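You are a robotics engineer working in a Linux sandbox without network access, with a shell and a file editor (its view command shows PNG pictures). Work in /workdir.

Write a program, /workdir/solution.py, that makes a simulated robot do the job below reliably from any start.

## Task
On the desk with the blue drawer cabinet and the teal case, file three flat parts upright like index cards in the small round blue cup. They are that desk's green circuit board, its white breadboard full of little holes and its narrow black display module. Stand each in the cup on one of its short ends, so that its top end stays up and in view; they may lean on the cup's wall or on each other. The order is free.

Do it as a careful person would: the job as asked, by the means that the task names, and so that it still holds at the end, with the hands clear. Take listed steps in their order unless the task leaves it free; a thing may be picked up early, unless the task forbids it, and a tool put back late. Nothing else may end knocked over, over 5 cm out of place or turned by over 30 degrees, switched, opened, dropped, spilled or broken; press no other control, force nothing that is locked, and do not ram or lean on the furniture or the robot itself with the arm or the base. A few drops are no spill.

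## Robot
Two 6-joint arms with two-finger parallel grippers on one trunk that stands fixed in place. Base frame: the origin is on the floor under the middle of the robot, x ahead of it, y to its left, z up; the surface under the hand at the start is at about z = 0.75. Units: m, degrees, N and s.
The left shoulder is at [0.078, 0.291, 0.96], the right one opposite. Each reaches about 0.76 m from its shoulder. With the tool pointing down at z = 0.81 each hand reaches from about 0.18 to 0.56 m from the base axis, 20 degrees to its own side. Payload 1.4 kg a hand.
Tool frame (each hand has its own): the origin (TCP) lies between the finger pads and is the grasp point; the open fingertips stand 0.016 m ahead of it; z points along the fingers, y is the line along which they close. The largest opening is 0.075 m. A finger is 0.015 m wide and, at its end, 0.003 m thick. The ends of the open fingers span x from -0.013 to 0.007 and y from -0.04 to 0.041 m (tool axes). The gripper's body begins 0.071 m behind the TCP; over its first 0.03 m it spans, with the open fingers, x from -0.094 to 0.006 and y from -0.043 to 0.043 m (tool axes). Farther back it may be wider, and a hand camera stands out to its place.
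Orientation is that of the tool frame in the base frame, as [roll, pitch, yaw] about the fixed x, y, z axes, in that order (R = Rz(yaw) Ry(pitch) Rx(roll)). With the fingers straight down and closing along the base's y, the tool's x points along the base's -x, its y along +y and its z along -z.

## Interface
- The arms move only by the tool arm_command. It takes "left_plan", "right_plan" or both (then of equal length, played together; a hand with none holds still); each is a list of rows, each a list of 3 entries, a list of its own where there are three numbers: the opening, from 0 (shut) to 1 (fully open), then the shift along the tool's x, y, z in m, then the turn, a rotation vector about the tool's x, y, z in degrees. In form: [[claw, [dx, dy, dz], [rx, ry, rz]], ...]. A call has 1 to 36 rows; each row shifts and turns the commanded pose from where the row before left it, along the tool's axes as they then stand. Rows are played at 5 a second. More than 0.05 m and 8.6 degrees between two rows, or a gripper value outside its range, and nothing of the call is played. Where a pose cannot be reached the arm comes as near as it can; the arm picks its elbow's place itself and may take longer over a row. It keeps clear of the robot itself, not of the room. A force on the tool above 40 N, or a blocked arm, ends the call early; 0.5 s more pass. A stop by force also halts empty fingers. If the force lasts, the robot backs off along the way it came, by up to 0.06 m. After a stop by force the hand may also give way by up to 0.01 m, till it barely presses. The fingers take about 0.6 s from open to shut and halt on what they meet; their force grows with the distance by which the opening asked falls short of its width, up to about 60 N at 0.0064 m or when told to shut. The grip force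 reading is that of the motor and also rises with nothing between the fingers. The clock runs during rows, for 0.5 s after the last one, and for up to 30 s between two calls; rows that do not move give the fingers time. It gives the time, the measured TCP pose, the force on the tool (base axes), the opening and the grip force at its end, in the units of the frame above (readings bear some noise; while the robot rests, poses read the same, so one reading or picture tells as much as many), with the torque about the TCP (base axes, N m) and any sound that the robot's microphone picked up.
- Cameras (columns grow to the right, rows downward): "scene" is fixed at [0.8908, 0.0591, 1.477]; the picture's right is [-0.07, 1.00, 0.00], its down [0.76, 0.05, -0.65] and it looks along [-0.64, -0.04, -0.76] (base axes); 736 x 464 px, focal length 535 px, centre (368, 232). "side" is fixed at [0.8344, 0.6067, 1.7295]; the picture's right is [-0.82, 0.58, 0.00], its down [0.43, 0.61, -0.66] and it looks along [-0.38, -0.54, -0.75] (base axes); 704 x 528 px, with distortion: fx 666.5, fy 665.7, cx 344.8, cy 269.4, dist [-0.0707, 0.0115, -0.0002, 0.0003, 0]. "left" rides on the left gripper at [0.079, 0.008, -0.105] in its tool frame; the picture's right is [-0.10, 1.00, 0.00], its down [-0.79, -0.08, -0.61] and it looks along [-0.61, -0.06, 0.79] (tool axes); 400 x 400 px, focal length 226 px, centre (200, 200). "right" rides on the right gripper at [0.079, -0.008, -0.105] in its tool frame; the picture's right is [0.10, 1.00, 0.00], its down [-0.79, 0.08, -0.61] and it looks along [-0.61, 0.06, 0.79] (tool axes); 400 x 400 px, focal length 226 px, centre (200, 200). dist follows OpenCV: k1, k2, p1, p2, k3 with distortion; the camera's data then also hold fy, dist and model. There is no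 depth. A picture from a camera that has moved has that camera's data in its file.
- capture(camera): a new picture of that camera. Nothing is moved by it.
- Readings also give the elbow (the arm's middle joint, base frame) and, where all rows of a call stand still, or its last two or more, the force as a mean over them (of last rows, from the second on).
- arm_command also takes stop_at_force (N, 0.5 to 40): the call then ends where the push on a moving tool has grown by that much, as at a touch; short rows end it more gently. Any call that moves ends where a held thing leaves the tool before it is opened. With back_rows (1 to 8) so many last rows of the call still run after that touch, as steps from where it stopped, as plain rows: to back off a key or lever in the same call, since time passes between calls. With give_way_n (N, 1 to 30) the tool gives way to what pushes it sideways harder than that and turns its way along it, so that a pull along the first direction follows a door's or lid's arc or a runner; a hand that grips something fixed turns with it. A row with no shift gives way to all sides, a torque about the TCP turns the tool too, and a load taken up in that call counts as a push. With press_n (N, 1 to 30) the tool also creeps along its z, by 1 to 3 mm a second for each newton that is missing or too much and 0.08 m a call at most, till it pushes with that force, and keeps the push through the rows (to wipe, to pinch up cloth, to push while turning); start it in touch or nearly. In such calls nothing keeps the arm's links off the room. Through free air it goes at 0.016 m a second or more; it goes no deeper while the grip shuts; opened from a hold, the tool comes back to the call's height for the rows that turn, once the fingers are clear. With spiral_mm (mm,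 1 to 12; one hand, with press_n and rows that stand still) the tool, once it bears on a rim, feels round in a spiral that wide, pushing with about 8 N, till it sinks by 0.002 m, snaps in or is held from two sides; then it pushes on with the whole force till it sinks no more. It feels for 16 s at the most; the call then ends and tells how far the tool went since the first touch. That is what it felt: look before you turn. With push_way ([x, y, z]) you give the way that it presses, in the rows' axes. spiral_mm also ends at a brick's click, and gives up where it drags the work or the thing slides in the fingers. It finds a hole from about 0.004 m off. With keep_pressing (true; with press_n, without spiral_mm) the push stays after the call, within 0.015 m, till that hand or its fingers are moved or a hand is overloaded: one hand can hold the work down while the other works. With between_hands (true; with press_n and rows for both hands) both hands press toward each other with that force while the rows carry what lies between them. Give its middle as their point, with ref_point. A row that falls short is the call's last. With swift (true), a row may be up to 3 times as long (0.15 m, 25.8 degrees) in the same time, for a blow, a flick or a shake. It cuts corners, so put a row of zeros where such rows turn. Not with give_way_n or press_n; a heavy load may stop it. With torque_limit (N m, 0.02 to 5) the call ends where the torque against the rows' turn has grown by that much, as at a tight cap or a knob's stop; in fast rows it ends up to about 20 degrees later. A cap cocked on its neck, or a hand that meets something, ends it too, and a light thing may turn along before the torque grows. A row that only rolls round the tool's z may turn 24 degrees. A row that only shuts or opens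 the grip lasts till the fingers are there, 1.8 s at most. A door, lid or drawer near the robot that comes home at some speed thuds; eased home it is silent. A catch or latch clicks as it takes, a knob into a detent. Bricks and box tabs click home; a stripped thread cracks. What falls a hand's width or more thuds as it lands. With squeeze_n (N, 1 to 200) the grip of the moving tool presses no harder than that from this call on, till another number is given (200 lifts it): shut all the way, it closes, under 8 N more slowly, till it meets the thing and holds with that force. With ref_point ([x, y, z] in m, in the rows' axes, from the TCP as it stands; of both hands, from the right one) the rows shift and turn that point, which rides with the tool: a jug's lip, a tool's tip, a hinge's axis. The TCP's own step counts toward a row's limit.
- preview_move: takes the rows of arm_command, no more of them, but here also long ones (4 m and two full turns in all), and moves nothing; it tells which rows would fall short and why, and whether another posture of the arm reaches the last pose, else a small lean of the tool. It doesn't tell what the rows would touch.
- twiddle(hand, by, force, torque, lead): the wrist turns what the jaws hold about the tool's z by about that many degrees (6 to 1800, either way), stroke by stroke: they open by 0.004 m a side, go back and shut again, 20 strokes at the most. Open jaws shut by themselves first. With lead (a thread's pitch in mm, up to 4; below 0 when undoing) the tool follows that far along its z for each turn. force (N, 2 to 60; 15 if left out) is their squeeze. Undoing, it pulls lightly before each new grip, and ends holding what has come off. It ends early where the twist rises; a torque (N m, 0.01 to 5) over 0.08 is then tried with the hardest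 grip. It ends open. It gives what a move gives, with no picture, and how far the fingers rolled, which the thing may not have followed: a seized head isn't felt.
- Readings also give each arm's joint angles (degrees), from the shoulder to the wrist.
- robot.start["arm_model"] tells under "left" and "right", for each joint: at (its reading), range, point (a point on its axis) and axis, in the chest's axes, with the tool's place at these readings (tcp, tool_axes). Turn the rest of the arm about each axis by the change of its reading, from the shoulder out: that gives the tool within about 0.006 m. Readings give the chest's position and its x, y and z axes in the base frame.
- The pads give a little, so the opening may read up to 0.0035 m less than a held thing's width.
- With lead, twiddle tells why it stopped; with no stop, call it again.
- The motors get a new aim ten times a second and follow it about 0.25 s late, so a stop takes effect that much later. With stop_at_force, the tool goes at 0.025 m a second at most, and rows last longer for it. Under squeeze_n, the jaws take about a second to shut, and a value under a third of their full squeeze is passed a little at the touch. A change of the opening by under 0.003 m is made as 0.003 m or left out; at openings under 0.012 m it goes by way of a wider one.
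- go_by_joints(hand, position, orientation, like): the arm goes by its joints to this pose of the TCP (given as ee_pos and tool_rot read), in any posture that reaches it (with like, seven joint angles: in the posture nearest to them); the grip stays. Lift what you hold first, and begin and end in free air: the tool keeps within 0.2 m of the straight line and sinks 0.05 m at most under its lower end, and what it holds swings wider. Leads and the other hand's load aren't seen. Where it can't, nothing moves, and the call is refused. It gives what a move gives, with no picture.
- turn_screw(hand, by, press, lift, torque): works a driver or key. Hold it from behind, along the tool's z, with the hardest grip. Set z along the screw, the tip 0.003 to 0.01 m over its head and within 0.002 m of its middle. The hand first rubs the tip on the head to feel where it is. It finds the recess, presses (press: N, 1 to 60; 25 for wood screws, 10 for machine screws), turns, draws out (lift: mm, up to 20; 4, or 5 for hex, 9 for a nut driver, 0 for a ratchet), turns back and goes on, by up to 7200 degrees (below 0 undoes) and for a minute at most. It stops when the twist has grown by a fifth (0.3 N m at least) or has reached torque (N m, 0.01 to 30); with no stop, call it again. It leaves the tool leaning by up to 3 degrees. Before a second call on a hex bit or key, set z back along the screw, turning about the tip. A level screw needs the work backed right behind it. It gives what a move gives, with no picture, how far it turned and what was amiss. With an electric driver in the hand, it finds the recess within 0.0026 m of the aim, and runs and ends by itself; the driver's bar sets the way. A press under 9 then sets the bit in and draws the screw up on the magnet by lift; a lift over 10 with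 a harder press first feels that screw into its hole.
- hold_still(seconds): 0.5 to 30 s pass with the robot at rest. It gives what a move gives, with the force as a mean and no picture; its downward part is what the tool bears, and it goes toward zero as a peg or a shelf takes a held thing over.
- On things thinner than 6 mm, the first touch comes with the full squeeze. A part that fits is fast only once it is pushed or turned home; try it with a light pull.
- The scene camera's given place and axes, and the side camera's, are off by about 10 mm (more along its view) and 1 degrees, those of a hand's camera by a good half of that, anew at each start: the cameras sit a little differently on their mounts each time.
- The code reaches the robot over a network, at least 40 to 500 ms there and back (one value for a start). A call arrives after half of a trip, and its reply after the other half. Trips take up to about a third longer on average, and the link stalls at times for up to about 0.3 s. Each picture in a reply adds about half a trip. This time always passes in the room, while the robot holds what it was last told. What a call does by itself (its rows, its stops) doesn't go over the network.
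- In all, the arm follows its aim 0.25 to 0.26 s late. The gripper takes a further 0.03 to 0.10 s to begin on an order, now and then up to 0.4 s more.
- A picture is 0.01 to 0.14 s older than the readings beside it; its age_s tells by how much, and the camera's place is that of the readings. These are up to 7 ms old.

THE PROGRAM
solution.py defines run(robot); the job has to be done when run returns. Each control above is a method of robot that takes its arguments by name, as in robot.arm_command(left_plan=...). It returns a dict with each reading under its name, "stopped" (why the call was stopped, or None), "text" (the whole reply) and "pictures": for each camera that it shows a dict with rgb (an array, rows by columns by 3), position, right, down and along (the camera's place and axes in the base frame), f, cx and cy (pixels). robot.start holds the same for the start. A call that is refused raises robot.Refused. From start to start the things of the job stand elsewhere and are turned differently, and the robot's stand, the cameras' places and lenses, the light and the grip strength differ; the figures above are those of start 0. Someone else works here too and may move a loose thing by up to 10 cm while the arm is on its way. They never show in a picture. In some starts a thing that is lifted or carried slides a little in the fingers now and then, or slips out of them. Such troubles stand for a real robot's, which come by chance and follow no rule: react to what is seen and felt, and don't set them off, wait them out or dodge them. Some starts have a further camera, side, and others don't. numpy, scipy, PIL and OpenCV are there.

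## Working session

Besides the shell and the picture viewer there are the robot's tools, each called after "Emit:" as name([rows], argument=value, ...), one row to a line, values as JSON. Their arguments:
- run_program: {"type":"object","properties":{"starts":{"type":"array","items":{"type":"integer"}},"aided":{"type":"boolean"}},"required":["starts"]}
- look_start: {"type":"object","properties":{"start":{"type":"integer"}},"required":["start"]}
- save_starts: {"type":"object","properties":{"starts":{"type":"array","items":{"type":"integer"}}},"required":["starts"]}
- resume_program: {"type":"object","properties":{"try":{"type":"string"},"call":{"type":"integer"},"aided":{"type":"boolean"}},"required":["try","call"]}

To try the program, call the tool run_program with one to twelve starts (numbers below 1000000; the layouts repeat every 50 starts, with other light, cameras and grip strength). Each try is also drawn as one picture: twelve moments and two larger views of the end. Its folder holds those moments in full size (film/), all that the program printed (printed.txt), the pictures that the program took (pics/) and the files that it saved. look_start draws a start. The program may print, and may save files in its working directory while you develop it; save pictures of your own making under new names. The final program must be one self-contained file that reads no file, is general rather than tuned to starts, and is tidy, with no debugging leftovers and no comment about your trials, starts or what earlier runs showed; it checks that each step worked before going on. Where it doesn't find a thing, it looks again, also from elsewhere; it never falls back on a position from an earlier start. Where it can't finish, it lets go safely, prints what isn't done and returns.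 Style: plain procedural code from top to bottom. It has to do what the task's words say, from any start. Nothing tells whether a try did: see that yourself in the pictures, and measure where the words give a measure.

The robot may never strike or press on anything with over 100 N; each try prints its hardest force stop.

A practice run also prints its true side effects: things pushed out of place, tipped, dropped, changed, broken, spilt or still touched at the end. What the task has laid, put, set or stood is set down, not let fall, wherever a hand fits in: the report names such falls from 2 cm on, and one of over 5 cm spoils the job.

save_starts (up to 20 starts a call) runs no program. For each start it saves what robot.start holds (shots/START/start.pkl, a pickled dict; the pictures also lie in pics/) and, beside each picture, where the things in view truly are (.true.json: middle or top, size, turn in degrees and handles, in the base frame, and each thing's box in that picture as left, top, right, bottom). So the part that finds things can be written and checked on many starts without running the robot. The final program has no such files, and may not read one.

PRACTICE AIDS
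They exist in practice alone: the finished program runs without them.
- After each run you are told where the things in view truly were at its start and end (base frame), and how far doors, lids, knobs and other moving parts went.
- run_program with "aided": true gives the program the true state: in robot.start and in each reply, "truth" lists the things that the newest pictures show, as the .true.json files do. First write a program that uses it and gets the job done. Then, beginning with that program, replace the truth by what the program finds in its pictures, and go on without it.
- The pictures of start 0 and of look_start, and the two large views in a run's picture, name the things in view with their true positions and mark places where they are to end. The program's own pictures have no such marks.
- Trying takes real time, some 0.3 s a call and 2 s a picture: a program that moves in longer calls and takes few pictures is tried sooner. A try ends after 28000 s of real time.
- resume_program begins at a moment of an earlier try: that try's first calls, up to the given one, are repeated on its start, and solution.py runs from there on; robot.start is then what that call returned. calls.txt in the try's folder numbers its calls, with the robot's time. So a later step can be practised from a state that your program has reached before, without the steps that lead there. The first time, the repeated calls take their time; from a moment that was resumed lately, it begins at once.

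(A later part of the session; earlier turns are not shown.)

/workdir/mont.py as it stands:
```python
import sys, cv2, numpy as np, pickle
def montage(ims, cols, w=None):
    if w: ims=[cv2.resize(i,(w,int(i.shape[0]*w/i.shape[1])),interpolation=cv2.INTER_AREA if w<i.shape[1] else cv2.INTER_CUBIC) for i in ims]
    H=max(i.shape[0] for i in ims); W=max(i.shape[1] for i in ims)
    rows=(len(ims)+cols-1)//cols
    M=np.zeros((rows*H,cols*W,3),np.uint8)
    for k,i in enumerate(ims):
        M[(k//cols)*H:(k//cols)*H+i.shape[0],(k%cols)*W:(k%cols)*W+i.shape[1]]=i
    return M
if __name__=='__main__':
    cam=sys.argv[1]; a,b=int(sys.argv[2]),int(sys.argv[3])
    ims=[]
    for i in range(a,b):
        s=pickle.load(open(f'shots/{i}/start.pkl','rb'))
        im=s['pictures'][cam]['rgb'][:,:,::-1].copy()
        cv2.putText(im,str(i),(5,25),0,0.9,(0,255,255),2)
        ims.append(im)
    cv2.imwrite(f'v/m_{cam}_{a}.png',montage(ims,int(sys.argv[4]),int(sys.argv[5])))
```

```bash
cd /workdir; cat src/d_plan.py
```

```text
# ---------------------------------------------------------------- choosing the next step

FINGER_TIPS = np.array([[-0.004, 0.0, 0.016], [0.007, 0.0, 0.0165]])
FILING_TILTS = {14: 0.0, 10: 0.15, 19: 0.2, 5: 0.5, 0: 1.5}  # of the fingers toward the part's free end, with their costs
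LEAN = 16.0  # of a part away from the hand as it is let go
HOVER = 0.04
LEFT_BOUND = 0.08  # wrists keep to the right of this if they can: things on the next desk overhang
HOPELESS = 50.0


def map_cells(points):
    middle, half = np.array(WORK_AREA)
    return ((np.asarray(points)[..., :2] - middle + half) / MAP_CELL)[..., ::-1]


def paint(heights, points, height, border):
    corners = [cv2.convexHull(map_cells(points).round().astype(np.int32))]
    cv2.fillPoly(heights, corners, height)
    cv2.polylines(heights, corners, True, height, 1 + 2 * int(border / MAP_CELL))


def height_map(view, things, name):
    """What the hand has to keep clear of while it deals with the named part."""
    heights, eye = clutter_map(view), view["camera"][:3, 3]
    solids = {other: carry(pose, CUP["outlines"][0][0] if other == "cup" else box_corners(other))
              for other, pose in things.items()}
    for other, points in solids.items():
        cast = eye + (points - eye) * ((DESK - eye[2]) / (points[:, 2:] - eye[2]))
        paint(heights, cast, 0.0 if other == name else 0.002, 0.008)
    without_slivers = cv2.morphologyEx(heights, cv2.MORPH_OPEN, np.ones((6, 6)))
    heights = cv2.dilate(np.maximum(without_slivers, np.minimum(heights, 0.0015)), np.ones((3, 3)))
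    for other, points in solids.items():
        if other != name:
            paint(heights, points, *((0.09, 0.01) if other == "cup" else (0.012, 0.004)))
    return heights


def heights_under(heights, points):
    return sample(heights, map_cells(points)[None])[0]


def opening_for(name):
    return min(PARTS[name]["size"][1] + 0.02, FULL_OPENING)


def hand_cost(hand, tool, points, heights):
    """How awkward a tool pose is: 0 if it is easy to reach and clear of everything, about 1 per cm of overlap."""
    room = min(spare(hand, tool), spare(hand, raised(tool, HOVER)))
    if room < 1:
        return HOPELESS
    placed = carry(tool, points)
    allowance = 0.1 * np.linalg.norm(points - FINGER_TIPS[0], axis=1) * (points[:, 2] < -0.03)
    overlap = heights_under(heights, placed) + allowance - (placed[:, 2] - DESK)
    return 100 * max(overlap.max(), 0) + 0.3 * max(6 - room, 0) + 8 * max(carry(tool, -WRIST_TO_TOOL)[1] - LEFT_BOUND, 0)


def room_cost(name, pose, heights):
    """How much lies on and around the spot where the part is to go."""
    length, width, _ = PARTS[name]["size"]
    spot = desk_grid(((0, 0), (length / 2 + 0.02, width / 2 + 0.02)), 0.006).reshape(-1, 3)
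    return 2000 * heights_under(heights, carry(pose, spot)).mean()


def tool_on_tips(point, rotation):
    """The tool pose whose lowest fingertip corner is at this point."""
    tips = FINGER_TIPS @ rotation.T
    return pose_of(point - tips[np.argmin(tips[:, 2])], rotation)


def both_ways(grips):
    return [(cost, pose_of(rotation=turn("z", flip)) @ grip) for cost, grip in grips for flip in (0, 180)]


def end_grip(name, tilt):
    """The tool pose, in the part's frame, that pinches it across its width at its -x end."""
    inset = 0.004 if name == "circuit board" else 0.007
    return tool_on_tips([inset - PARTS[name]["size"][0] / 2, 0, 0], pointing(0, tilt))


MOVING_GRIPS = both_ways([(0.012 * abs(tilt) + 15 * abs(along), tool_on_tips([along, 0, 0], pointing(0, tilt)))
                          for along in (0, 0.02, -0.02) for tilt in (0, 15, -15, -28, -38)])


def grip_choices(hand, name, pose, heights, grips):
    """Those of the grips that this hand can take on the part as it lies, as (cost, grip), the best first."""
    points = hand_points(opening_for(name))
    choices = [(cost + hand_cost(hand, pose @ grip, points, heights), grip) for cost, grip in grips]
    return sorted([choice for choice in choices if choice[0] < HOPELESS], key=lambda choice: choice[0])


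def filing_choices(cup, name, pose, heights):
    grips = both_ways([(FILING_TILTS[tilt], end_grip(name, tilt)) for tilt in cup["tilts"]])
    return grip_choices(cup["hand"], name, pose, heights, grips)


def best_cost(choices):
    return choices[0][0] if choices else HOPELESS


def good_spots(cup, name, pose, heights):
    """Other free poses on the desk from which the part can be filed, as (cost, pose), the best first."""
    spots, base = [], arm_base(cup["hand"])
    for point in desk_grid(WORK_AREA, 0.025).reshape(-1, 3):
        reach, way = np.linalg.norm((point - base)[:2]), np.linalg.norm(point - pose[:3, 3])
        if 0.3 < reach < 0.56 and way < 0.35 and heights_under(heights, [point])[0] < 0.003:
            for askew in (-30, 0, 30):
                spot = on_desk(point, heading_of(point - base) + 90 + askew)
                if way > 0.03 or abs(spot[:3, 0] @ pose[:3, 1]) > 0.35:
                    spots.append((room_cost(name, spot, heights) + way + 8 * max(reach - 0.44, 0), spot))
    spots = [(cost + best_cost(filing_choices(cup, name, spot, heights)), spot)
             for cost, spot in sorted(spots, key=lambda spot: spot[0])[:60]]
    return sorted(spots, key=lambda spot: spot[0])[:30]


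def moves(hand, name, pose, heights, spots):
    """Ways to pick the part up and lay it down on one of the spots."""
    points = hand_points(opening_for(name))
    for grip_cost, grip in grip_choices(hand, name, pose, heights, MOVING_GRIPS)[:8]:
        options = []
        for spot_cost, spot in spots:
            for target in (spot, spot @ pose_of(rotation=turn("z", 180))):
                cost = spot_cost + hand_cost(hand, target @ grip, points, heights) + 0.003 * angle(pose, target)
                options.append(dict(kind="move", hand=hand, grip=grip, target=target, cost=1.5 + grip_cost + cost))
        yield from sorted(options, key=lambda option: option["cost"])[:1]


def drags(hand, cup, name, pose, heights):
    """Ways to draw the part nearer with the shut fingers pressed on its face."""
    points, outward = hand_points(0.0), bearing(hand, pose)
    targets = []
    for askew in (0, 30, -30, 60, -60):
        blocked = 0.0
        for length in (0.03, 0.06, 0.09, 0.12, 0.15):
            target = pose_of(turn("z", outward + askew) @ [-length, 0, 0]) @ pose
            blocked = max(blocked, room_cost(name, target, heights) * (0.3 if length < 0.05 else 0.6))
            then = min(best_cost(filing_choices(cup, name, target, heights)),
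                       1.5 + best_cost(grip_choices(hand, name, target, heights, MOVING_GRIPS)), 8 - 20 * length)
            targets.append((blocked + then + 2 * length, target))
    targets = sorted(targets, key=lambda target: target[0])[:6]
    half = np.array(PARTS[name]["size"]) / 2 - 0.011
    nearest = np.clip(carry(inverse(pose), arm_base(hand)), -half, half)
    for share in (0.0, 0.5, 1.0):
        point = carry(pose, [share * nearest[0], share * nearest[1], PARTS[name]["face"]])
        for lean, roll in [(0, 0), (20, 0), (35, 0)] + [(lean, roll) for lean in (25, 40, 50, 56) for roll in (90, -90)]:
            tool = tool_on_tips(point, turn("z", outward) @ turn("y", -lean) @ turn("z", roll) @ TOOL_DOWN)
            start_cost = hand_cost(hand, tool, points, heights) + 0.01 * lean + 0.5 * share
            if start_cost < HOPELESS:
                grip = inverse(pose) @ tool
                costs = [cost + max(hand_cost(hand, on_way @ grip, points, heights) for on_way in line(pose, target, 0.04))
                         for cost, target in targets]
                yield dict(kind="drag", hand=hand, grip=grip, target=targets[np.argmin(costs)][1],
                           cost=2 + start_cost + min(costs))


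def choose_step(cup, name, pose, heights, tried):
    """The best next step for this part: to file it, or first to move or drag it. Steps tried before count as worse."""
    def burden(step):
        tool = pose @ step["grip"]
        alike = [old["tool"] for old in tried if old["kind"] == step["kind"]]
        repeats = sum(distance(old, tool) < 0.02 and angle(old, tool) < 12 for old in alike)
        detours = 0 if step["kind"] == "file" else len(alike)
        return step["cost"] + 0.7 * repeats + 0.3 * detours + 2.5 * (step["hand"] == "left" != cup["hand"])

    steps = [dict(kind="file", hand=cup["hand"], grip=grip, cost=cost)
             for cost, grip in filing_choices(cup, name, pose, heights)]
    if not any(burden(step) < 1.5 for step in steps):
        spots = good_spots(cup, name, pose, heights)
        for hand in SIDES:
            steps += moves(hand, name, pose, heights, spots)
    if not any(burden(step) < 2.5 for step in steps):
        for hand in SIDES:
            steps += drags(hand, cup, name, pose, heights)
    steps = [step for step in steps if step["cost"] < HOPELESS]
    if not steps:
        raise Setback("no hand can get at it")
    step = min(steps, key=burden)
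    return dict(step, tool=pose @ step["grip"])


def slot_pose(name, filed):
    """The part's place in the cup's frame: leaning toward +x, just short of the wall and of the filed parts."""
    length, width, _ = PARTS[name]["size"]
    rotation = turn("y", 90 + LEAN) @ turn("x", 180)
    back = rotation @ -UP
    rim = [np.sqrt(CUP_BORE ** 2 - (width / 2) ** 2), 0, CUP_HEIGHT]
    behind = np.vstack([rim] + [carry(pose, box_corners(other)) for other, pose in filed.items()])
    foot = ((behind @ back).min() - 0.0015 - CUP_FLOOR * back[2]) / back[0]
    return pose_of([foot, 0, CUP_FLOOR], rotation) @ pose_of([-length / 2, 0, 0])


def choose_filing(cup_pose, heights):
    """The hand that files the parts, the heading in which they are to lean, and the grip tilts that reach there."""
    name, points, choices = "display module", hand_points(0.05), []
    for hand in SIDES:
        for askew in (0, 12, -12, 24, -24, 36, -36):
            way = bearing(hand, cup_pose) + askew
            slot = on_desk(cup_pose[:2, 3], way) @ slot_pose(name, {})
            costs = {tilt: cost + hand_cost(hand, slot @ end_grip(name, tilt), points, heights)
                     for tilt, cost in FILING_TILTS.items()}
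            least = min(costs.values())
            choices.append((least + 0.01 * abs(askew) + 1.5 * (hand == "left"), hand, way,
                            [tilt for tilt in costs if costs[tilt] < least + 0.4]))
    cost, hand, way, tilts = min(choices)
    if cost >= HOPELESS:
        raise Setback("the cup is out of reach")
    return dict(hand=hand, way=way, tilts=tilts)
```

```bash
cd /workdir; cat src/e_job.py
```

```text
# ---------------------------------------------------------------- looking

def make_rig(robot):
    """Everything that the steps share: the robot, its last readings and what is known of its cameras."""
    start = robot.start
    rig = dict(robot=robot, readings=dict(start), claw=dict.fromkeys(SIDES, 1.0), held=None, doubts=[], last_seen=np.eye(4),
               fixed_cameras=[camera for camera in ("scene", "side") if camera in start["pictures"]],
               lead=dict.fromkeys(SIDES, np.zeros(6)), drift={}, mount={}, fingers={})
    for hand in SIDES:
        view = seen_from(make_view(start["pictures"][hand]), tool_pose(start, hand))
        rig["mount"][hand] = view["camera"]
        fingers, clarity = fit_fingers(view, opening_now(rig, hand))
        rig["fingers"][hand] = (fingers, clarity) if clarity > 0.3 else (np.eye(4), 0.3)
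    return rig


def capture(rig, camera):
    return make_view(rig["robot"].capture(camera=camera)["pictures"][camera])


def hand_view(rig, hand):
    """A hand camera's picture, with the camera placed by where it sees the fingers, and those masked."""
    view = capture(rig, hand)
    tool, opening = view["camera"] @ inverse(rig["mount"][hand]), opening_now(rig, hand)
    if rig["held"] is None and opening > 0.05 and rig["fingers"][hand][1] < 0.7:
        fit = fit_fingers(seen_from(view, tool), opening)
        rig["fingers"][hand] = max(rig["fingers"][hand], fit, key=lambda fit: fit[1])
    view["camera"] = tool @ inverse(rig["fingers"][hand][0]) @ rig["mount"][hand]
    one, other = [project(view, carry(tool, line)) for line in finger_lines(opening)]
    body = [[-50, other[0, 1]], [-50, 450], [450, 450], [450, one[-1, 1]]]
    return dict(hiding(view, np.vstack([other[::-1], body, one[::-1]])), tool=tool)


def aimed_at(point, rotation, standoff):
    """The tool pose with this rotation whose camera has the point in the clear part of its picture."""
    return pose_of(point - rotation @ (HAND_CAMERA + turn("y", -15) @ [0, 0, standoff]), rotation)


def lookout(hand, pose, heading, standoff):
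    """A tool pose that looks down at a place on the desk, leaning outward as far as the reach demands."""
    outward = turn("z", bearing(hand, pose))
    poses = [aimed_at(pose[:3, 3], outward @ turn("y", -lean) @ outward.T @ pointing(heading, 8), standoff)
             for lean in range(0, 56, 5)]
    return max(poses, key=lambda tool: min(spare(hand, tool), 2))


def search_views(rig):
    """Views of the desk, as (source, view): the fixed cameras first, then the hand cameras from several places."""
    for camera in rig["fixed_cameras"]:
        yield camera, capture(rig, camera)
    for hand, places in (("right", [(0.45, 0.0), (0.62, -0.05), (0.35, -0.12), (0.33, 0.08), (0.58, 0.1)]),
                         ("left", [(0.42, -0.03), (0.6, -0.08)])):
        rig["claw"][hand] = 1.0
        for place in map(on_desk, places):
            travel(rig, hand, lookout(hand, place, bearing(hand, place) + 180, 0.38))
            yield hand, hand_view(rig, hand)
        park(rig, hand)


def laid_flat(view, pose):
    """The pose moved along the camera's ray to the nominal desk, where the map is."""
    eye = view["camera"][:3, 3]
    return on_desk(eye + (pose[:3, 3] - eye) * (DESK - eye[2]) / (pose[2, 3] - eye[2]), heading_of(pose[:3, 0]))


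def survey(rig, name, others):
    """Find a thing and map its surroundings. Gives the camera used, the thing's pose and the height map."""
    for hand in SIDES:
        park(rig, hand)
    best = (LIKELY, None, None, None)
    for source, view in search_views(rig):
        view["camera"] = pose_of(rig["drift"].get(source, np.zeros(3))) @ view["camera"]
        for certainty, pose in sightings(view, name, WORK_AREA):
            pose = laid_flat(view, pose)
            certainty *= 0.7 ** sum(thing == name and distance(pose, old) < 0.04 for thing, old in rig["doubts"])
            best = max(best, (certainty, source, view, pose), key=lambda sighting: sighting[0])
        if best[0] > SURE:
            break
    for hand in SIDES:
        park(rig, hand)
    _, source, view, pose = best
    if view is None:
        raise Setback(f"the {name} is nowhere to be seen")
    things = {name: pose}
    for other in others:
        found = sightings(view, other, WORK_AREA, lifts=(0.0,))
        if found and found[0][0] > SURE:
            things[other] = laid_flat(view, found[0][1])
    return source, pose, height_map(view, things, name)


def check_map(rig, source, mapped, seen, leeway, correct=True):
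    """Bring the map into line with what a hand camera sees. A plan made far off the mark has to be made anew."""
    shift = (seen[:3, 3] - mapped[:3, 3]) * [1, 1, 0]
    turned = abs(heading_of((inverse(mapped) @ seen)[:3, 0])) > 15
    if correct and np.linalg.norm(shift) < 0.07 and not turned:
        rig["drift"][source] = rig["drift"].get(source, 0) + shift
    seen_there_before = distance(seen, rig["last_seen"]) < 0.015
    rig["last_seen"] = seen
    if turned or (np.linalg.norm(shift) > leeway and not seen_there_before):
        raise Setback("things lie elsewhere than on the map")


def find_part(view, name, expected, half, lifts=(0.0, 0.015, -0.015)):
    """The part near the expected pose and turned the same way round, as (certainty, pose)."""
    found = sightings(view, name, ((0, 0), (half, half)), expected @ inverse(on_desk((0, 0))), lifts)
    certainty, pose = found[0] if found else (0.0, expected)
    return certainty, pose if pose[:3, 0] @ expected[:3, 0] > 0 else pose @ pose_of(rotation=turn("z", 180))


def is_gripped(rig, hand, name):
    return abs(opening_now(rig, hand) - PARTS[name]["size"][1]) < 0.005


def check_hold(rig, view):
    """Measure anew how the part sits between the fingers; it may have slid or swung about them."""
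    held = rig["held"]
    name = held["name"]
    if not is_gripped(rig, held["hand"], name):
        raise Setback("it isn't between the fingers")
    tips = view["tool"] @ pose_of(FINGER_TIPS.mean(0))
    fits = []
    for swing in (0, -15, 15, -30, 30, -45):
        guess = tips @ pose_of(rotation=turn("y", swing)) @ inverse(tips) @ view["tool"] @ held["pose"]
        for start in (find_part(view, name, guess, 0.06, (0.0,))[1], guess):
            pose, support = fit_pose(*appearance(view, name, guess), guess, (0.01, 0.003, 0.005, 3, 8, 4), start)
            if np.abs(carry(inverse(pose), tips[:3, 3])[1:]).max() < 0.012:
                fits.append((support, pose))
        if any(support > 0.65 for support, _ in fits):
            break
    support, pose = max(fits, key=lambda fit: fit[0], default=(0.0, None))
    if support < 0.45:
        raise Setback("it doesn't sit in the fingers as it should")
    held["pose"] = inverse(view["tool"]) @ pose


def load_points(rig):
    return None if rig["held"] is None else carry(rig["held"]["pose"], box_corners(rig["held"]["name"]))


def past_load(rig, view):
    """The view with the held part masked."""
    return view if rig["held"] is None else hiding_solid(view, carry(view["tool"], load_points(rig)))


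def look_at_cup(rig, cup):
    """Look at the cup from the filing side, from one place after another, and note its pose. Gives the view or None."""
    hand, way = cup["hand"], cup["way"]
    rig["claw"][hand] = 1.0
    for aside, back in ((0, 0.2), (25, 0.22), (-25, 0.22), (0, 0.3)):
        eye = on_desk(cup["pose"][:2, 3], way) @ [-back, 0, 0.7 * back, 1]
        rotation = pointing(way + 180 + aside, -50)
        tool = pose_of(eye[:3] - rotation @ HAND_CAMERA, rotation)
        if spare(hand, tool) > 1:
            travel(rig, hand, tool)
            view = hand_view(rig, hand)
            found = sightings(view, "cup", (cup["pose"][:2, 3], (0.15, 0.15)))
            if found and found[0][0] > LIKELY + 0.05:
                cup["pose"] = found[0][1] @ pose_of(rotation=turn("z", way - heading_of(found[0][1][:3, 0])))
                return view
    return None


def locate_cup(rig, cup):
    """Find the cup and settle by which hand and from which side it is to be filled."""
    source, mapped, heights = survey(rig, "cup", [name for name in PARTS if name not in cup["filed"]])
    if not cup["filed"]:
        cup.update(choose_filing(mapped, heights))
    cup["pose"] = mapped = on_desk(mapped[:2, 3], cup["way"])
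    if look_at_cup(rig, cup) is None:
        rig["doubts"].append(("cup", mapped))
        raise Setback("the cup isn't where it seemed to be")
    check_map(rig, source, mapped, cup["pose"], 0.015)
    cup["located"] = True


def track_cup(rig, cup, view):
    """Correct the cup's pose from a close view. Gives the share of its outline that the view bears out."""
    view, fits = past_load(rig, view), []
    for shift in ((0, 0, 0), (0, 0.009, 0), (0, -0.009, 0), (0.009, 0, 0), (-0.009, 0, 0)):
        fits.append(fit_pose(view, CUP, cup["pose"], (0.006, 0.006, 0.003, 1, 1, 0.01), cup["pose"] @ pose_of(shift)))
        if fits[-1][1] > 0.75:
            break
    pose, support = max(fits, key=lambda fit: fit[1])
    if support > 0.45:
        cup["pose"] = pose
    return support


def stands_in_cup(rig, cup, name):
    """Whether the part shows in the cup's mouth, where there is nothing else to see but the blue lining.

    The display module fills half of the mouth, the breadboard nearly all, and only the circuit board is green."""
    view = look_at_cup(rig, cup)
    if view is None:
        cup["located"] = False
        raise Setback("the cup is no longer where it was")
    mouth = np.vstack([circle(radius, CUP_HEIGHT, int(radius / 0.0003)) for radius in np.arange(0.002, 0.033, 0.002)])
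    colours = sample(cv2.GaussianBlur(view["rgb"], (0, 0), 1.0), project(view, carry(cup["pose"], mouth))[None])[0]
    if name == "circuit board":
        return (purity(colours, 1) > 0.1).mean() > 0.1
    return (purity(colours, 2) < 0.3).mean() > (0.72 if name == "breadboard" else 0.25)


# ---------------------------------------------------------------- handling a part

# Stops on the way into the cup: how far short of its place and how high over it the part is, and the leeway there.
WAY_IN = [(0.055, 0.072, 0.015), (0, 0.066, 0.004), (0, 0.046, 0.004), (0, 0.028, 0.004), (0, 0.012, 0.003)]


def look_at_part(rig, name, step, mapped):
    """Bring the hand over the part's place on the map. Gives its pose as the hand camera sees it."""
    hand = step["hand"]
    rig["claw"][hand] = 1.0
    for standoff in (0.28, 0.38):
        travel(rig, hand, lookout(hand, mapped, heading_of(step["tool"][:3, 0]), standoff))
        certainty, part = find_part(hand_view(rig, hand), name, mapped, 0.6 * standoff)
        if certainty > LIKELY:
            return pose_of(part[:3, 3], turn("z", heading_of(part[:3, 0])))
    rig["doubts"].append((name, mapped))
    raise Setback("it isn't where it seemed to be")


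def come_down(rig, name, step, part):
    """Lower the fingers till they touch, looking and correcting on the way. Gives the part's pose."""
    hand, grip = step["hand"], step["grip"]
    rig["claw"][hand] = 0.0 if step["kind"] == "drag" else opening_for(name) / FULL_OPENING
    travel(rig, hand, raised(part @ grip, HOVER))
    for height in (HOVER, 0.018, 0.018, 0.018):
        settle(rig, hand, part @ raised(grip, height))
        view = hand_view(rig, hand)
        certainty, seen = find_part(view, name, part, 0.09)
        if certainty < LIKELY or distance(seen, part) > 0.025:
            raise Setback("it is no longer where it was")
        part, goal = seen, seen @ raised(grip, height)
        if height < HOVER and distance(view["tool"], goal) < 0.003 and angle(view["tool"], goal) < 1.5:
            break
    touch_down(rig, hand, part @ grip, 0.02)
    return part


def pick_up(rig, name, step, part):
    hand = step["hand"]
    view = hand_view(rig, hand)
    certainty, part = find_part(view, name, part, 0.06)
    miss = (inverse(part) @ view["tool"] @ inverse(step["grip"]))[:3, 3]
    if certainty < LIKELY or abs(miss[0]) > 0.006 or abs(miss[1]) > 0.009 or miss[2] > 0.005:
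        raise Setback("the fingers didn't come down beside it")
    set_fingers(rig, hand, 0.0, squeeze_n=40)
    if not is_gripped(rig, hand, name):
        raise Setback("the fingers didn't close on it")
    rig["held"] = dict(name=name, hand=hand, pose=inverse(step["grip"]) @ pose_of([-miss[0], 0, 0]), home=view["tool"])
    rise(rig, hand, 0.03)
    check_hold(rig, hand_view(rig, hand))


def let_go(rig, hand, name):
    glide(rig, hand, raised(tool_now(rig, hand), 0.0015))
    set_fingers(rig, hand, PARTS[name]["size"][1] + 0.012)
    rig["held"] = None


def lay_down(rig, goal, heights):
    """Carry the held part to where the tool is at this pose, and set it down there."""
    name, hand = rig["held"]["name"], rig["held"]["hand"]
    travel(rig, hand, raised(goal, 0.035), load_points(rig), heights)
    settle(rig, hand, raised(goal, 0.022), tries=2)
    if not is_gripped(rig, hand, name):
        raise Setback("it is no longer between the fingers")
    touch_down(rig, hand, raised(goal, 0.004), 0.035)
    let_go(rig, hand, name)
    rise(rig, hand, HOVER)


def drag(rig, hand, shift):
    """Press on the part with the shut fingers and draw it along."""
    goal = tool_now(rig, hand)[:2, 3] + shift[:2]
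    play(rig, hand, [raised(tool_now(rig, hand), -0.008)])
    for _ in range(2):
        tool = tool_now(rig, hand)
        play(rig, hand, line(tool, pose_of([*(goal - tool[:2, 3]), 0]) @ tool, 0.008))
    rise(rig, hand, HOVER)


def file_part(rig, cup, heights):
    """Stand the held part in the cup, in front of those that are there."""
    held = rig["held"]
    name, hand = held["name"], held["hand"]
    if held["pose"][0, 0] < 0:
        held["pose"] = held["pose"] @ pose_of(rotation=turn("z", 180))
    slot = slot_pose(name, cup["filed"])

    def tool_for(back, up):
        return cup["pose"] @ pose_of([-back, 0, up]) @ slot @ inverse(held["pose"])

    travel(rig, hand, tool_for(*WAY_IN[0][:2]), load_points(rig), heights)
    for back, up, leeway in WAY_IN:
        for _ in range(3):
            settle(rig, hand, tool_for(back, up), tries=2 if back else 4)
            view = hand_view(rig, hand)
            if up > CUP_HEIGHT:
                check_hold(rig, view)
            if track_cup(rig, cup, view) < (cup["proof"] if back else 0.3):
                cup.update(located=False, proof=cup["proof"] - 0.15)
                raise Setback("the cup is no longer where it was")
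            miss = (view["tool"] - tool_for(back, up))[:3, 3]
            if np.linalg.norm(miss[:2]) < leeway and abs(miss[2]) < 0.008:
                break
    if touch_down(rig, hand, tool_for(0, 0), 0.02) > 0.008:
        raise Setback("it doesn't go down to the cup's floor")
    let_go(rig, hand, name)
    glide(rig, hand, raised(tool_now(rig, hand), 0.025), 0.008)
    glide(rig, hand, raised(tool_now(rig, hand) @ pose_of([0, 0, -0.06]), 0.01), 0.012)


def free_hands(rig):
    """Lay what is still held back where it came from, and draw the hands up."""
    held = rig["held"]
    if held is not None and is_gripped(rig, held["hand"], held["name"]):
        rise(rig, held["hand"], 0.09)
        lay_down(rig, held["home"], None)
    rig["held"] = None
    for hand in SIDES:
        if rig["claw"][hand] == 0:
            set_fingers(rig, hand, opening_now(rig, hand) + 0.012)
        if tool_now(rig, hand)[2, 3] < DESK + 0.06:
            rise(rig, hand, HOVER)


# ---------------------------------------------------------------- the job

def advance(rig, cup, name, tried):
    """Take the next step with this part: drag it nearer, move it to a better spot, or file it."""
    others = ["cup"] + [other for other in PARTS if other != name and other not in cup["filed"]]
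    source, mapped, heights = survey(rig, name, others)
    step = choose_step(cup, name, mapped, heights, tried)
    part = look_at_part(rig, name, step, mapped)
    check_map(rig, source, mapped, part, *((0.025, True) if step["hand"] == cup["hand"] else (0.06, False)))
    tried.append(step)
    part = come_down(rig, name, step, part)
    if step["kind"] == "drag":
        drag(rig, step["hand"], step["target"][:3, 3] - mapped[:3, 3])
        return
    pick_up(rig, name, step, part)
    if step["kind"] == "move":
        lay_down(rig, pose_of(part[:3, 3] - mapped[:3, 3]) @ step["target"] @ inverse(rig["held"]["pose"]), heights)
    else:
        file_part(rig, cup, heights)


def get_filed(rig, cup, name):
    """Take one step after another with this part until it is seen to stand in the cup."""
    tried = []
    for _ in range(16):
        try:
            free_hands(rig)
            if not cup["located"]:
                locate_cup(rig, cup)
            if any(step["kind"] == "file" for step in tried[-1:]) and stands_in_cup(rig, cup, name):
                cup["filed"][name] = slot_pose(name, cup["filed"])
                return
            advance(rig, cup, name, tried)
        except Setback as setback:
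            print(f"{name}: {setback}")


def run(robot):
    rig = make_rig(robot)
    cup = dict(located=False, proof=0.6, filed={})
    for name in PARTS:
        get_filed(rig, cup, name)
    for _ in range(3):
        try:
            free_hands(rig)
            for hand in SIDES:
                park(rig, hand)
            break
        except Setback as setback:
            print(f"clearing the hands: {setback}")
    for name in PARTS:
        print(f"The {name} is {'filed' if name in cup['filed'] else 'NOT filed'}.")
```

```bash
cd /workdir; cat dev.py; cat ld.py; cat t8.py; cat sh.py; cat ed.py; ls runs
```

```text
# ================================================================ development hooks
import pickle as _pickle, time as _time, traceback as _tb, sys as _sys, builtins as _bi
np.set_printoptions(precision=1, suppress=True, linewidth=190)
_D = dict(n=0, rig=None, truth=None, log=[], fits=[], pic=None, tag='', out=[], steps='')
def _log(*a):
    _D['out'].append(' '.join(str(x) for x in a))
    open('log.txt', 'w').write('\n'.join(_D['out']) + '\n')
def print(*a):
    _log('!!', _t(), '#%d' % _D['n'], *a)
    if 'is filed' not in str(a[0]): _bi.print('#%d' % _D['n'], *[str(x)[:110] for x in a])
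_NAMES = {'breadboard': 'breadboard', 'circuit board': 'controller board', 'display module': 'display module', 'cup': 'sorting cup'}
def _t(): return '[%5.1f]' % _D['rig']['readings']['t'] if _D['rig'] else '[]'
def _truth(name):
    c = [t for t in _D['truth'] or [] if t['name'] == _NAMES[name] and not (name == 'circuit board' and t['centre'][0] == 0.46 and t['centre'][1] < -0.25)]
    return c[0] if c else None
def _p(T): return '%s%s' % (T[:3, 3] * 1000, turn_between(np.eye(4), T))
def _flush():
    v = _D['pic']
    if v is None: return
    im = np.ascontiguousarray((255 * (v['rgb'][:, :, ::-1] / 255) ** 0.75).astype(np.uint8))
    k = 1.5 if im.shape[0] == 400 else 1.0
    im = cv2.resize(im, None, fx=k, fy=k, interpolation=cv2.INTER_CUBIC)
    best = {}
    for key, px, sup in _D['fits']:
        if sup >= best.get(key, (0, -1))[1]: best[key] = (px, sup)
    for j, (key, (px, sup)) in enumerate(best.items()):
        for q in px:
            if np.abs(q).max() < 2000: cv2.circle(im, tuple(int(round(x)) for x in (q + 0.5) * k - 0.5), 1, (0, 255, 255) if key != 'fingers' else (255, 0, 255), -1)
        cv2.putText(im, '%s %.2f' % (key, sup), (4, im.shape[0] - 8 - 20 * j), 0, 0.6, (0, 255, 255), 1)
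    cv2.putText(im, _D['tag'], (4, im.shape[0] - 90), 0, 0.7, (0, 255, 0), 2)
    cv2.imwrite('d%03d.jpg' % _D['n'], im, [1, 85]); _D['fits'] = []; _D['pic'] = None
def capture(rig, camera):
    _flush(); _D['rig'] = rig; _D['n'] += 1
    r = rig['robot'].capture(camera=camera); pic = r['pictures'][camera]
    if r.get('truth'): _D['truth'] = r['truth']
    f = _sys._getframe(1); f = f.f_back if f.f_code.co_name == 'hand_view' else f
    _D['tag'] = '%d %s %s' % (_D['n'], camera, f.f_code.co_name)
    v = make_view(pic); _D['pic'] = v
    _D['log'].append(dict(n=_D['n'], tag=_D['tag'], cam=camera, pic=dict(pic, rgb=cv2.imencode('.png', pic['rgb'])[1]), truth=r.get('truth'), held=rig['held'] and dict(rig['held']), mount=rig['mount'], fingers=dict(rig['fingers']), calls=[],
                          r={k: x for k, x in rig['readings'].items() if k not in ('pictures', 'truth', 'text', 'arm_model')}))
    return v
def _note(*a):
    if _D['log']: _D['log'][-1]['calls'].append(a)
_fit = fit_pose
def fit_pose(view, shape, guess, *a, **k):
    pose, sup = _fit(view, shape, guess, *a, **k)
    key = 'cup' if shape is CUP else 'breadboard' if shape is BREADBOARD_HOLES else ([n for n, s in PARTS.items() if s['outlines'] is shape.get('outlines')] or ['fingers' if 'outlines' not in shape else 'other'])[0]
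    if _D['pic'] is not None: _D['fits'].append((key, project(view, carry(pose, outline_points(view, shape, pose)[0])), sup))
    who = _sys._getframe(1).f_code.co_name
    if key != 'cup' and _sys._getframe(2).f_code.co_name == 'shows_in_cup':
        _log(_t(), '   #%d %s fit %s %.2f change %s' % (_D['n'], who, key, sup, _p(inverse(guess) @ pose))); _note('fit', key, guess, pose, sup)
    return pose, sup
def _wrap(name, after=None, before=None):
    f = globals()[name]
    def g(*a, **k):
        s = before(*a, **k) if before else None
        r = f(*a, **k)
        if after: after(r, s, *a, **k)
        return r
    globals()[name] = g
def _true(name):
    t = _truth(name)
    return '' if t is None else 'TRUE %s yaw %s tilt %s' % (t['centre'], t.get('yaw'), t.get('tilt'))
_wrap('survey', lambda r, s, rig, name, *a, **k: _log(_t(), 'survey #%d' % _D['n'], name, r[0], (r[1][:2, 3] * 1000).round(), round(heading_of(r[1][:3, 0])), _true(name)))
_wrap('choose_filing', lambda r, s, cup, *a: _log('filing', r['hand'], r['tilts'], round(r['way'] - bearing(r['hand'], cup))))
def _step(r, s, h, name, pose, *a):
    _D['steps'] += ' %s:%s%s' % (name[0], r['kind'][0], '' if r['hand'] == 'right' else 'L')
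    _log('STEP', r['kind'], r['hand'], '%.1f' % r['cost'], 'q', solve_arm(r['hand'], r['tool'])[0].round(), 'lean %.0f' % np.degrees(np.arccos(-r['tool'][2, 2])), 'to', (r['target'][:2, 3] * 1000).round() if 'target' in r else '')
_wrap('choose_step', _step)
def _find(r, s, view, name, exp, *a, **k):
    if _sys._getframe(2).f_code.co_name != 'check_hold':
        _log(_t(), '   #%d find %.2f' % (_D['n'], r[0]), _p(inverse(exp) @ r[1]), 'sup %.2f' % max([f[2] for f in _D['fits'] if f[0] != 'fingers'] or [0])); _note('find', name, exp, r)
_wrap('find_part', _find)
def _hold(r, s, rig, view):
    h = rig['held']; tip = carry(inverse(h['pose']), FINGER_TIPS[1]) * 1000
    _log(_t(), '   #%d hold change' % _D['n'], _p(inverse(s) @ h['pose']), 'sup %.2f' % max(f[2] for f in _D['fits'] if f[0] == h['name']), 'w', opening_now(rig, h['hand']), 'tip', tip)
_wrap('check_hold', _hold, lambda rig, view: rig['held']['pose'])
def _look(r, s, rig, cup):
    p = cup['pose']
    if r is not None: _log(_t(), '   #%d cup' % _D['n'], p[:3, 3] * 1000, 'axis', np.degrees(p[:2, 2]), 'sup %.2f' % max(f[2] for f in _D['fits'] if f[0] == 'cup'), _true('cup')); _note('cup', p)
_wrap('look_at_cup', _look)
def _track(r, s, rig, cup, view):
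    h = rig['held']; rel = '' if h is None else 'lean %.1f' % np.degrees(np.arcsin(abs((inverse(cup['pose']) @ view['tool'] @ h['pose'])[2, 2])))
    t = h and _truth(h['name'])
    _log(_t(), '   #%d track %.2f' % (_D['n'], max(f[2] for f in _D['fits'] if f[0] == 'cup')), _p(inverse(s) @ cup['pose']), rel, 'true %d' % (90 - t['tilt']) if t else ''); _note('track', s, cup['pose'])
_wrap('track_cup', _track, lambda rig, cup, view: cup['pose'])
_gl = glide
def glide(rig, hand, goal, *a, **k):
    b = (tool_now(rig, hand)[:3, 3] - goal[:3, 3]) * 1000
    _gl(rig, hand, goal, *a, **k)
    open('glides.txt', 'a').write('%s #%d %s %s -> %s F %s\n' % (_t(), _D['n'], _sys._getframe(1).f_code.co_name, b, (tool_now(rig, hand)[:3, 3] - goal[:3, 3]) * 1000, rig['readings'][hand + '_wrist_force']))
_wrap('touch_down', lambda r, s, rig, hand, goal, *a, **k: _log(_t(), '   touch off', (tool_now(rig, hand)[:3, 3] - goal[:3, 3]) * 1000, turn_between(goal, tool_now(rig, hand)), 'F', rig['readings'][hand + '_wrist_force']))
_wrap('set_fingers', lambda r, s, rig, hand, *a, **k: _log(_t(), '   fingers', opening_now(rig, hand), 'moved', (tool_now(rig, hand)[:3, 3] - s[:3, 3]) * 1000), lambda rig, hand, *a, **k: tool_now(rig, hand))
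def _after_follow(r, s, rig, hand, *a, **k):
    for l in rig['readings'].get('text', '').split('\n'):
        if any(w in l for w in ('sound', 'heard', 'short', 'reach', 'thud')): _log(_t(), '   TEXT', l[:160])
_wrap('follow', _after_follow)
_wrap('stands_in_cup', lambda r, s, *a, **k: _log(_t(), 'INCUP', r, *[n + ' ' + _true(n) for n in PARTS if _truth(n) and _truth(n).get('tilt', 0) > 30]))
class _Proxy:
    def __init__(s, r): s.r = r; s.cmd = {h: tool_pose(r.start, h) for h in SIDES}; s.rec = []
    def __getattr__(s, k): return getattr(s.r, k)
    def arm_command(s, **k):
        rep = s.r.arm_command(**k)
        for h in SIDES:
            if h + '_plan' in k:
                for _, d, w in k[h + '_plan']: s.cmd[h] = s.cmd[h] @ pose_of(d, Rotation.from_rotvec(w, degrees=True).as_matrix())
                if rep['stopped']: s.cmd[h] = tool_pose(rep, h)
                f = _sys._getframe(1); who = []
                while f and len(who) < 7:
                    if f.f_code.co_name != 'g': who.append(f.f_code.co_name)
                    f = f.f_back
                s.rec.append(dict(n=_D['n'], hand=h, t=rep['t'], cmd=s.cmd[h], tool=tool_pose(rep, h), q=rep[h + '_joint angles'], F=rep[h + '_wrist_force'], who=who, rows=len(k[h + '_plan']), stopped=rep['stopped'], text=rep['text'].split('t: ')[0][:300]))
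        return rep
_run = run
def run(robot):
    robot = _Proxy(robot)
    t0 = _time.process_time()
    try: _run(robot)
    except Exception: _log(_tb.format_exc()); _bi.print(_tb.format_exc()[-600:])
    finally:
        _flush(); _pickle.dump(_D['log'], open('log.pkl', 'wb')); _pickle.dump(robot.rec, open('moves.pkl', 'wb'))
        if _D['rig']: print('t %d' % _D['rig']['readings']['t'], _D['steps'], 'cpu %.0f' % (_time.process_time() - t0), {h: round(f[1], 2) for h, f in _D['rig']['fingers'].items()})
from core import *
import core,pickle
np.set_printoptions(precision=1,suppress=True,linewidth=190)
def load(run): return {e['n']:e for e in pickle.load(open(f'runs/{run}/log.pkl','rb'))}
def view_of(e):
    pic=dict(e['pic'],rgb=cv2.imdecode(e['pic']['rgb'],1))
    if e['cam'] in('scene','side'): return make_view(pic)
    rig=dict(readings=e['r'],held=e['held'],mount=e['mount'],fingers=dict(e['fingers']))
    old=core.capture; core.capture=lambda r,c: make_view(pic); v=hand_view(rig,e['cam']); core.capture=old; return v
NM={'breadboard':'breadboard','circuit board':'controller board','display module':'display module','cup':'sorting cup'}
def true_pose(e,name):
    t=[t for t in e['truth'] if t['name']==NM[name] and not(name=='circuit board' and t['centre'][1]<-0.3)][0]; return on_desk(t['centre'],t['yaw'])
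def draw(v,shape,P,k=2.5,half=80,txt='',rgb=None):
    c=project(v,P[:3,3]).astype(int); x0,y0=np.clip(c-half,0,np.array(v['rgb'].shape[1::-1])-2*half); rgb=v['rgb'] if rgb is None else rgb
    im=cv2.resize((255*(np.clip(rgb,0,255)[y0:y0+2*half,x0:x0+2*half,::-1]/255)**0.7).astype(np.uint8),None,fx=k,fy=k,interpolation=cv2.INTER_CUBIC)
    for q in project(v,carry(P,outline_points(v,shape,P)[0])): cv2.circle(im,tuple(map(int,((q-[x0,y0]+0.5)*k-0.5).round())),1,(0,0,255),-1)
    cv2.putText(im,txt,(3,18),0,.6,(255,0,0),2); return im
from ld import *
from mont import montage
import core
def mirror(c,t): return c*[1,1,-1]+[0,0,t]
WARM=np.array([1.5,0.33,-0.85])
core.PARTS['db']=dict(PARTS['display module'],face=0.009,outlines=[(mirror(PARTS['display module']['outlines'][0][0],0.01),-BRIGHT)])
def bb(col,wash,contrast,border,blur=0.0008): return dict(PARTS['breadboard'],colour=col,wash=wash,contrast=contrast,border=border,blur=blur,yaw_step=6,outlines=[(rectangle(0.083,0.0545,0.009),col)])
L0=load('011_start0'); L3=load('012_start3')
def ev(L,ns,look,name):
    o=[]
    for n in ns:
        e=L[n]; v=view_of(e); t=[t for t in (e['truth'] or []) if t['name']==NM[name]]
        if not t: continue
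        c=np.array(t[0]['centre']); area=WORK_AREA if e['cam'] in('scene','side') else (c[:2],(0.12,0.12))
        f=sightings(v,look,area); good=[s for s,p in f if np.linalg.norm(p[:2,3]-c[:2])<0.035]; bad=[s for s,p in f if np.linalg.norm(p[:2,3]-c[:2])>=0.035]
        o.append('%d%s %.2f/%.2f'%(n,e['cam'][:2],max(good or [0]),max(bad or [0])))
    print(look,*o)
if __name__=='__main__':
    ev(L0,[42,43,44,45,51,52,53,54,56],'db','display module'); ev(L0,[5,8,14,20,21,22],'db','display module'); ev(L0,[5,8,14,20,21,22],'display module','display module')
    for k,a in dict(a=(BRIGHT,0.006,0.1,0.006),b=(BRIGHT,0.003,0.05,0.004),c=(WARM,0.01,0.05,0.006)).items():
        core.PARTS[k]=bb(*a); ev(L3,[60,61,63,64,65],k,'breadboard')
    for n in (60,63,65):
        v=view_of(L3[n]); t=[t for t in L3[n]['truth'] if t['name']=='breadboard'][0]; f=sightings(v,'b',(np.array(t['centre'][:2]),(0.04,0.04)))
        P=f[0][1] if f else on_desk(t['centre'],t['yaw'])
        print(n,[sample(cv2.GaussianBlur(v['rgb'],(0,0),2),project(v,carry(P,[q]))[None])[0,0] for q in ([0,0,.009],[.03,0,.009],[.06,0,0],[0,.045,0],[0,-.045,0],[-.06,0,0])])
import sys,cv2
from mont import montage
# sh.py cols width run:n,n,n ...
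ims=[]
for a in sys.argv[3:]:
    r,ns=a.split(':')
    for n in ns.split(','):
        for k in (range(int(n.split('-')[0]),int(n.split('-')[1])+1) if '-' in n else [int(n)]):
            im=cv2.imread(f'runs/{r}/d{k:03d}.jpg')
            if im is not None: ims.append(im[:420] if im.shape[0]==600 and 0 else im)
cv2.imwrite('v/a.png',montage(ims,int(sys.argv[1]),int(sys.argv[2])))
def sub(f,a,b,n=1):
    s=open(f).read(); assert s.count(a)>=1,(f,a); assert n!=1 or s.count(a)==1,('many',a); open(f,'w').write(s.replace(a,b))
def between(f,a,b,new):
    s=open(f).read(); i=s.index(a); j=s.index(b,i) if b else len(s); open(f,'w').write(s[:i]+new+s[j:])
A,B,C,D,J='src/a_head.py','src/b_vision.py','src/c_arm.py','src/d_plan.py','src/e_job.py'
003_start0
004_start8
005_start13
005_start16
005_start2
005_start27
006_start0
006_start18
007_start0
007_start18
007_start2
007_start3
008_start0
008_start18
008_start2
009_start1
009_start10
009_start18
009_start34
010_start1
010_start34
011_start0
011_start1
011_start12
011_start34
012_start18
012_start3
```

```bash
cd /workdir; python3 -V; python3 sh.py 4 400 012_start18:33-35 012_start3:60,63,65 011_start0:44,45,52,53,54,56; grep -n "TRUE\|tilt" runs/012_start18/log.txt | tail -5
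```

```text
Python 3.13.15
5:[ 35.3] survey #3 cup scene [339. 192.] -4 TRUE [0.331, 0.182, 0.78] yaw 40.0 tilt 0
7:[ 47.4]    #4 cup [338.1 192.4 759.3] axis [-4.4  0.2] sup 0.99 TRUE [0.331, 0.182, 0.78] yaw 40.0 tilt 0
8:[ 57.4] survey #5 display module scene [405.   0.] 146 TRUE [0.397, -0.01, 0.755] yaw -34.0 tilt 0
19:[131.2] survey #13 breadboard scene [ 322. -224.] 114 TRUE [0.316, -0.231, 0.754] yaw -67.0 tilt 0
29:[189.9] survey #19 circuit board scene [287. -36.] 38 TRUE [0.288, -0.036, 0.755] yaw 37.0 tilt 0
```

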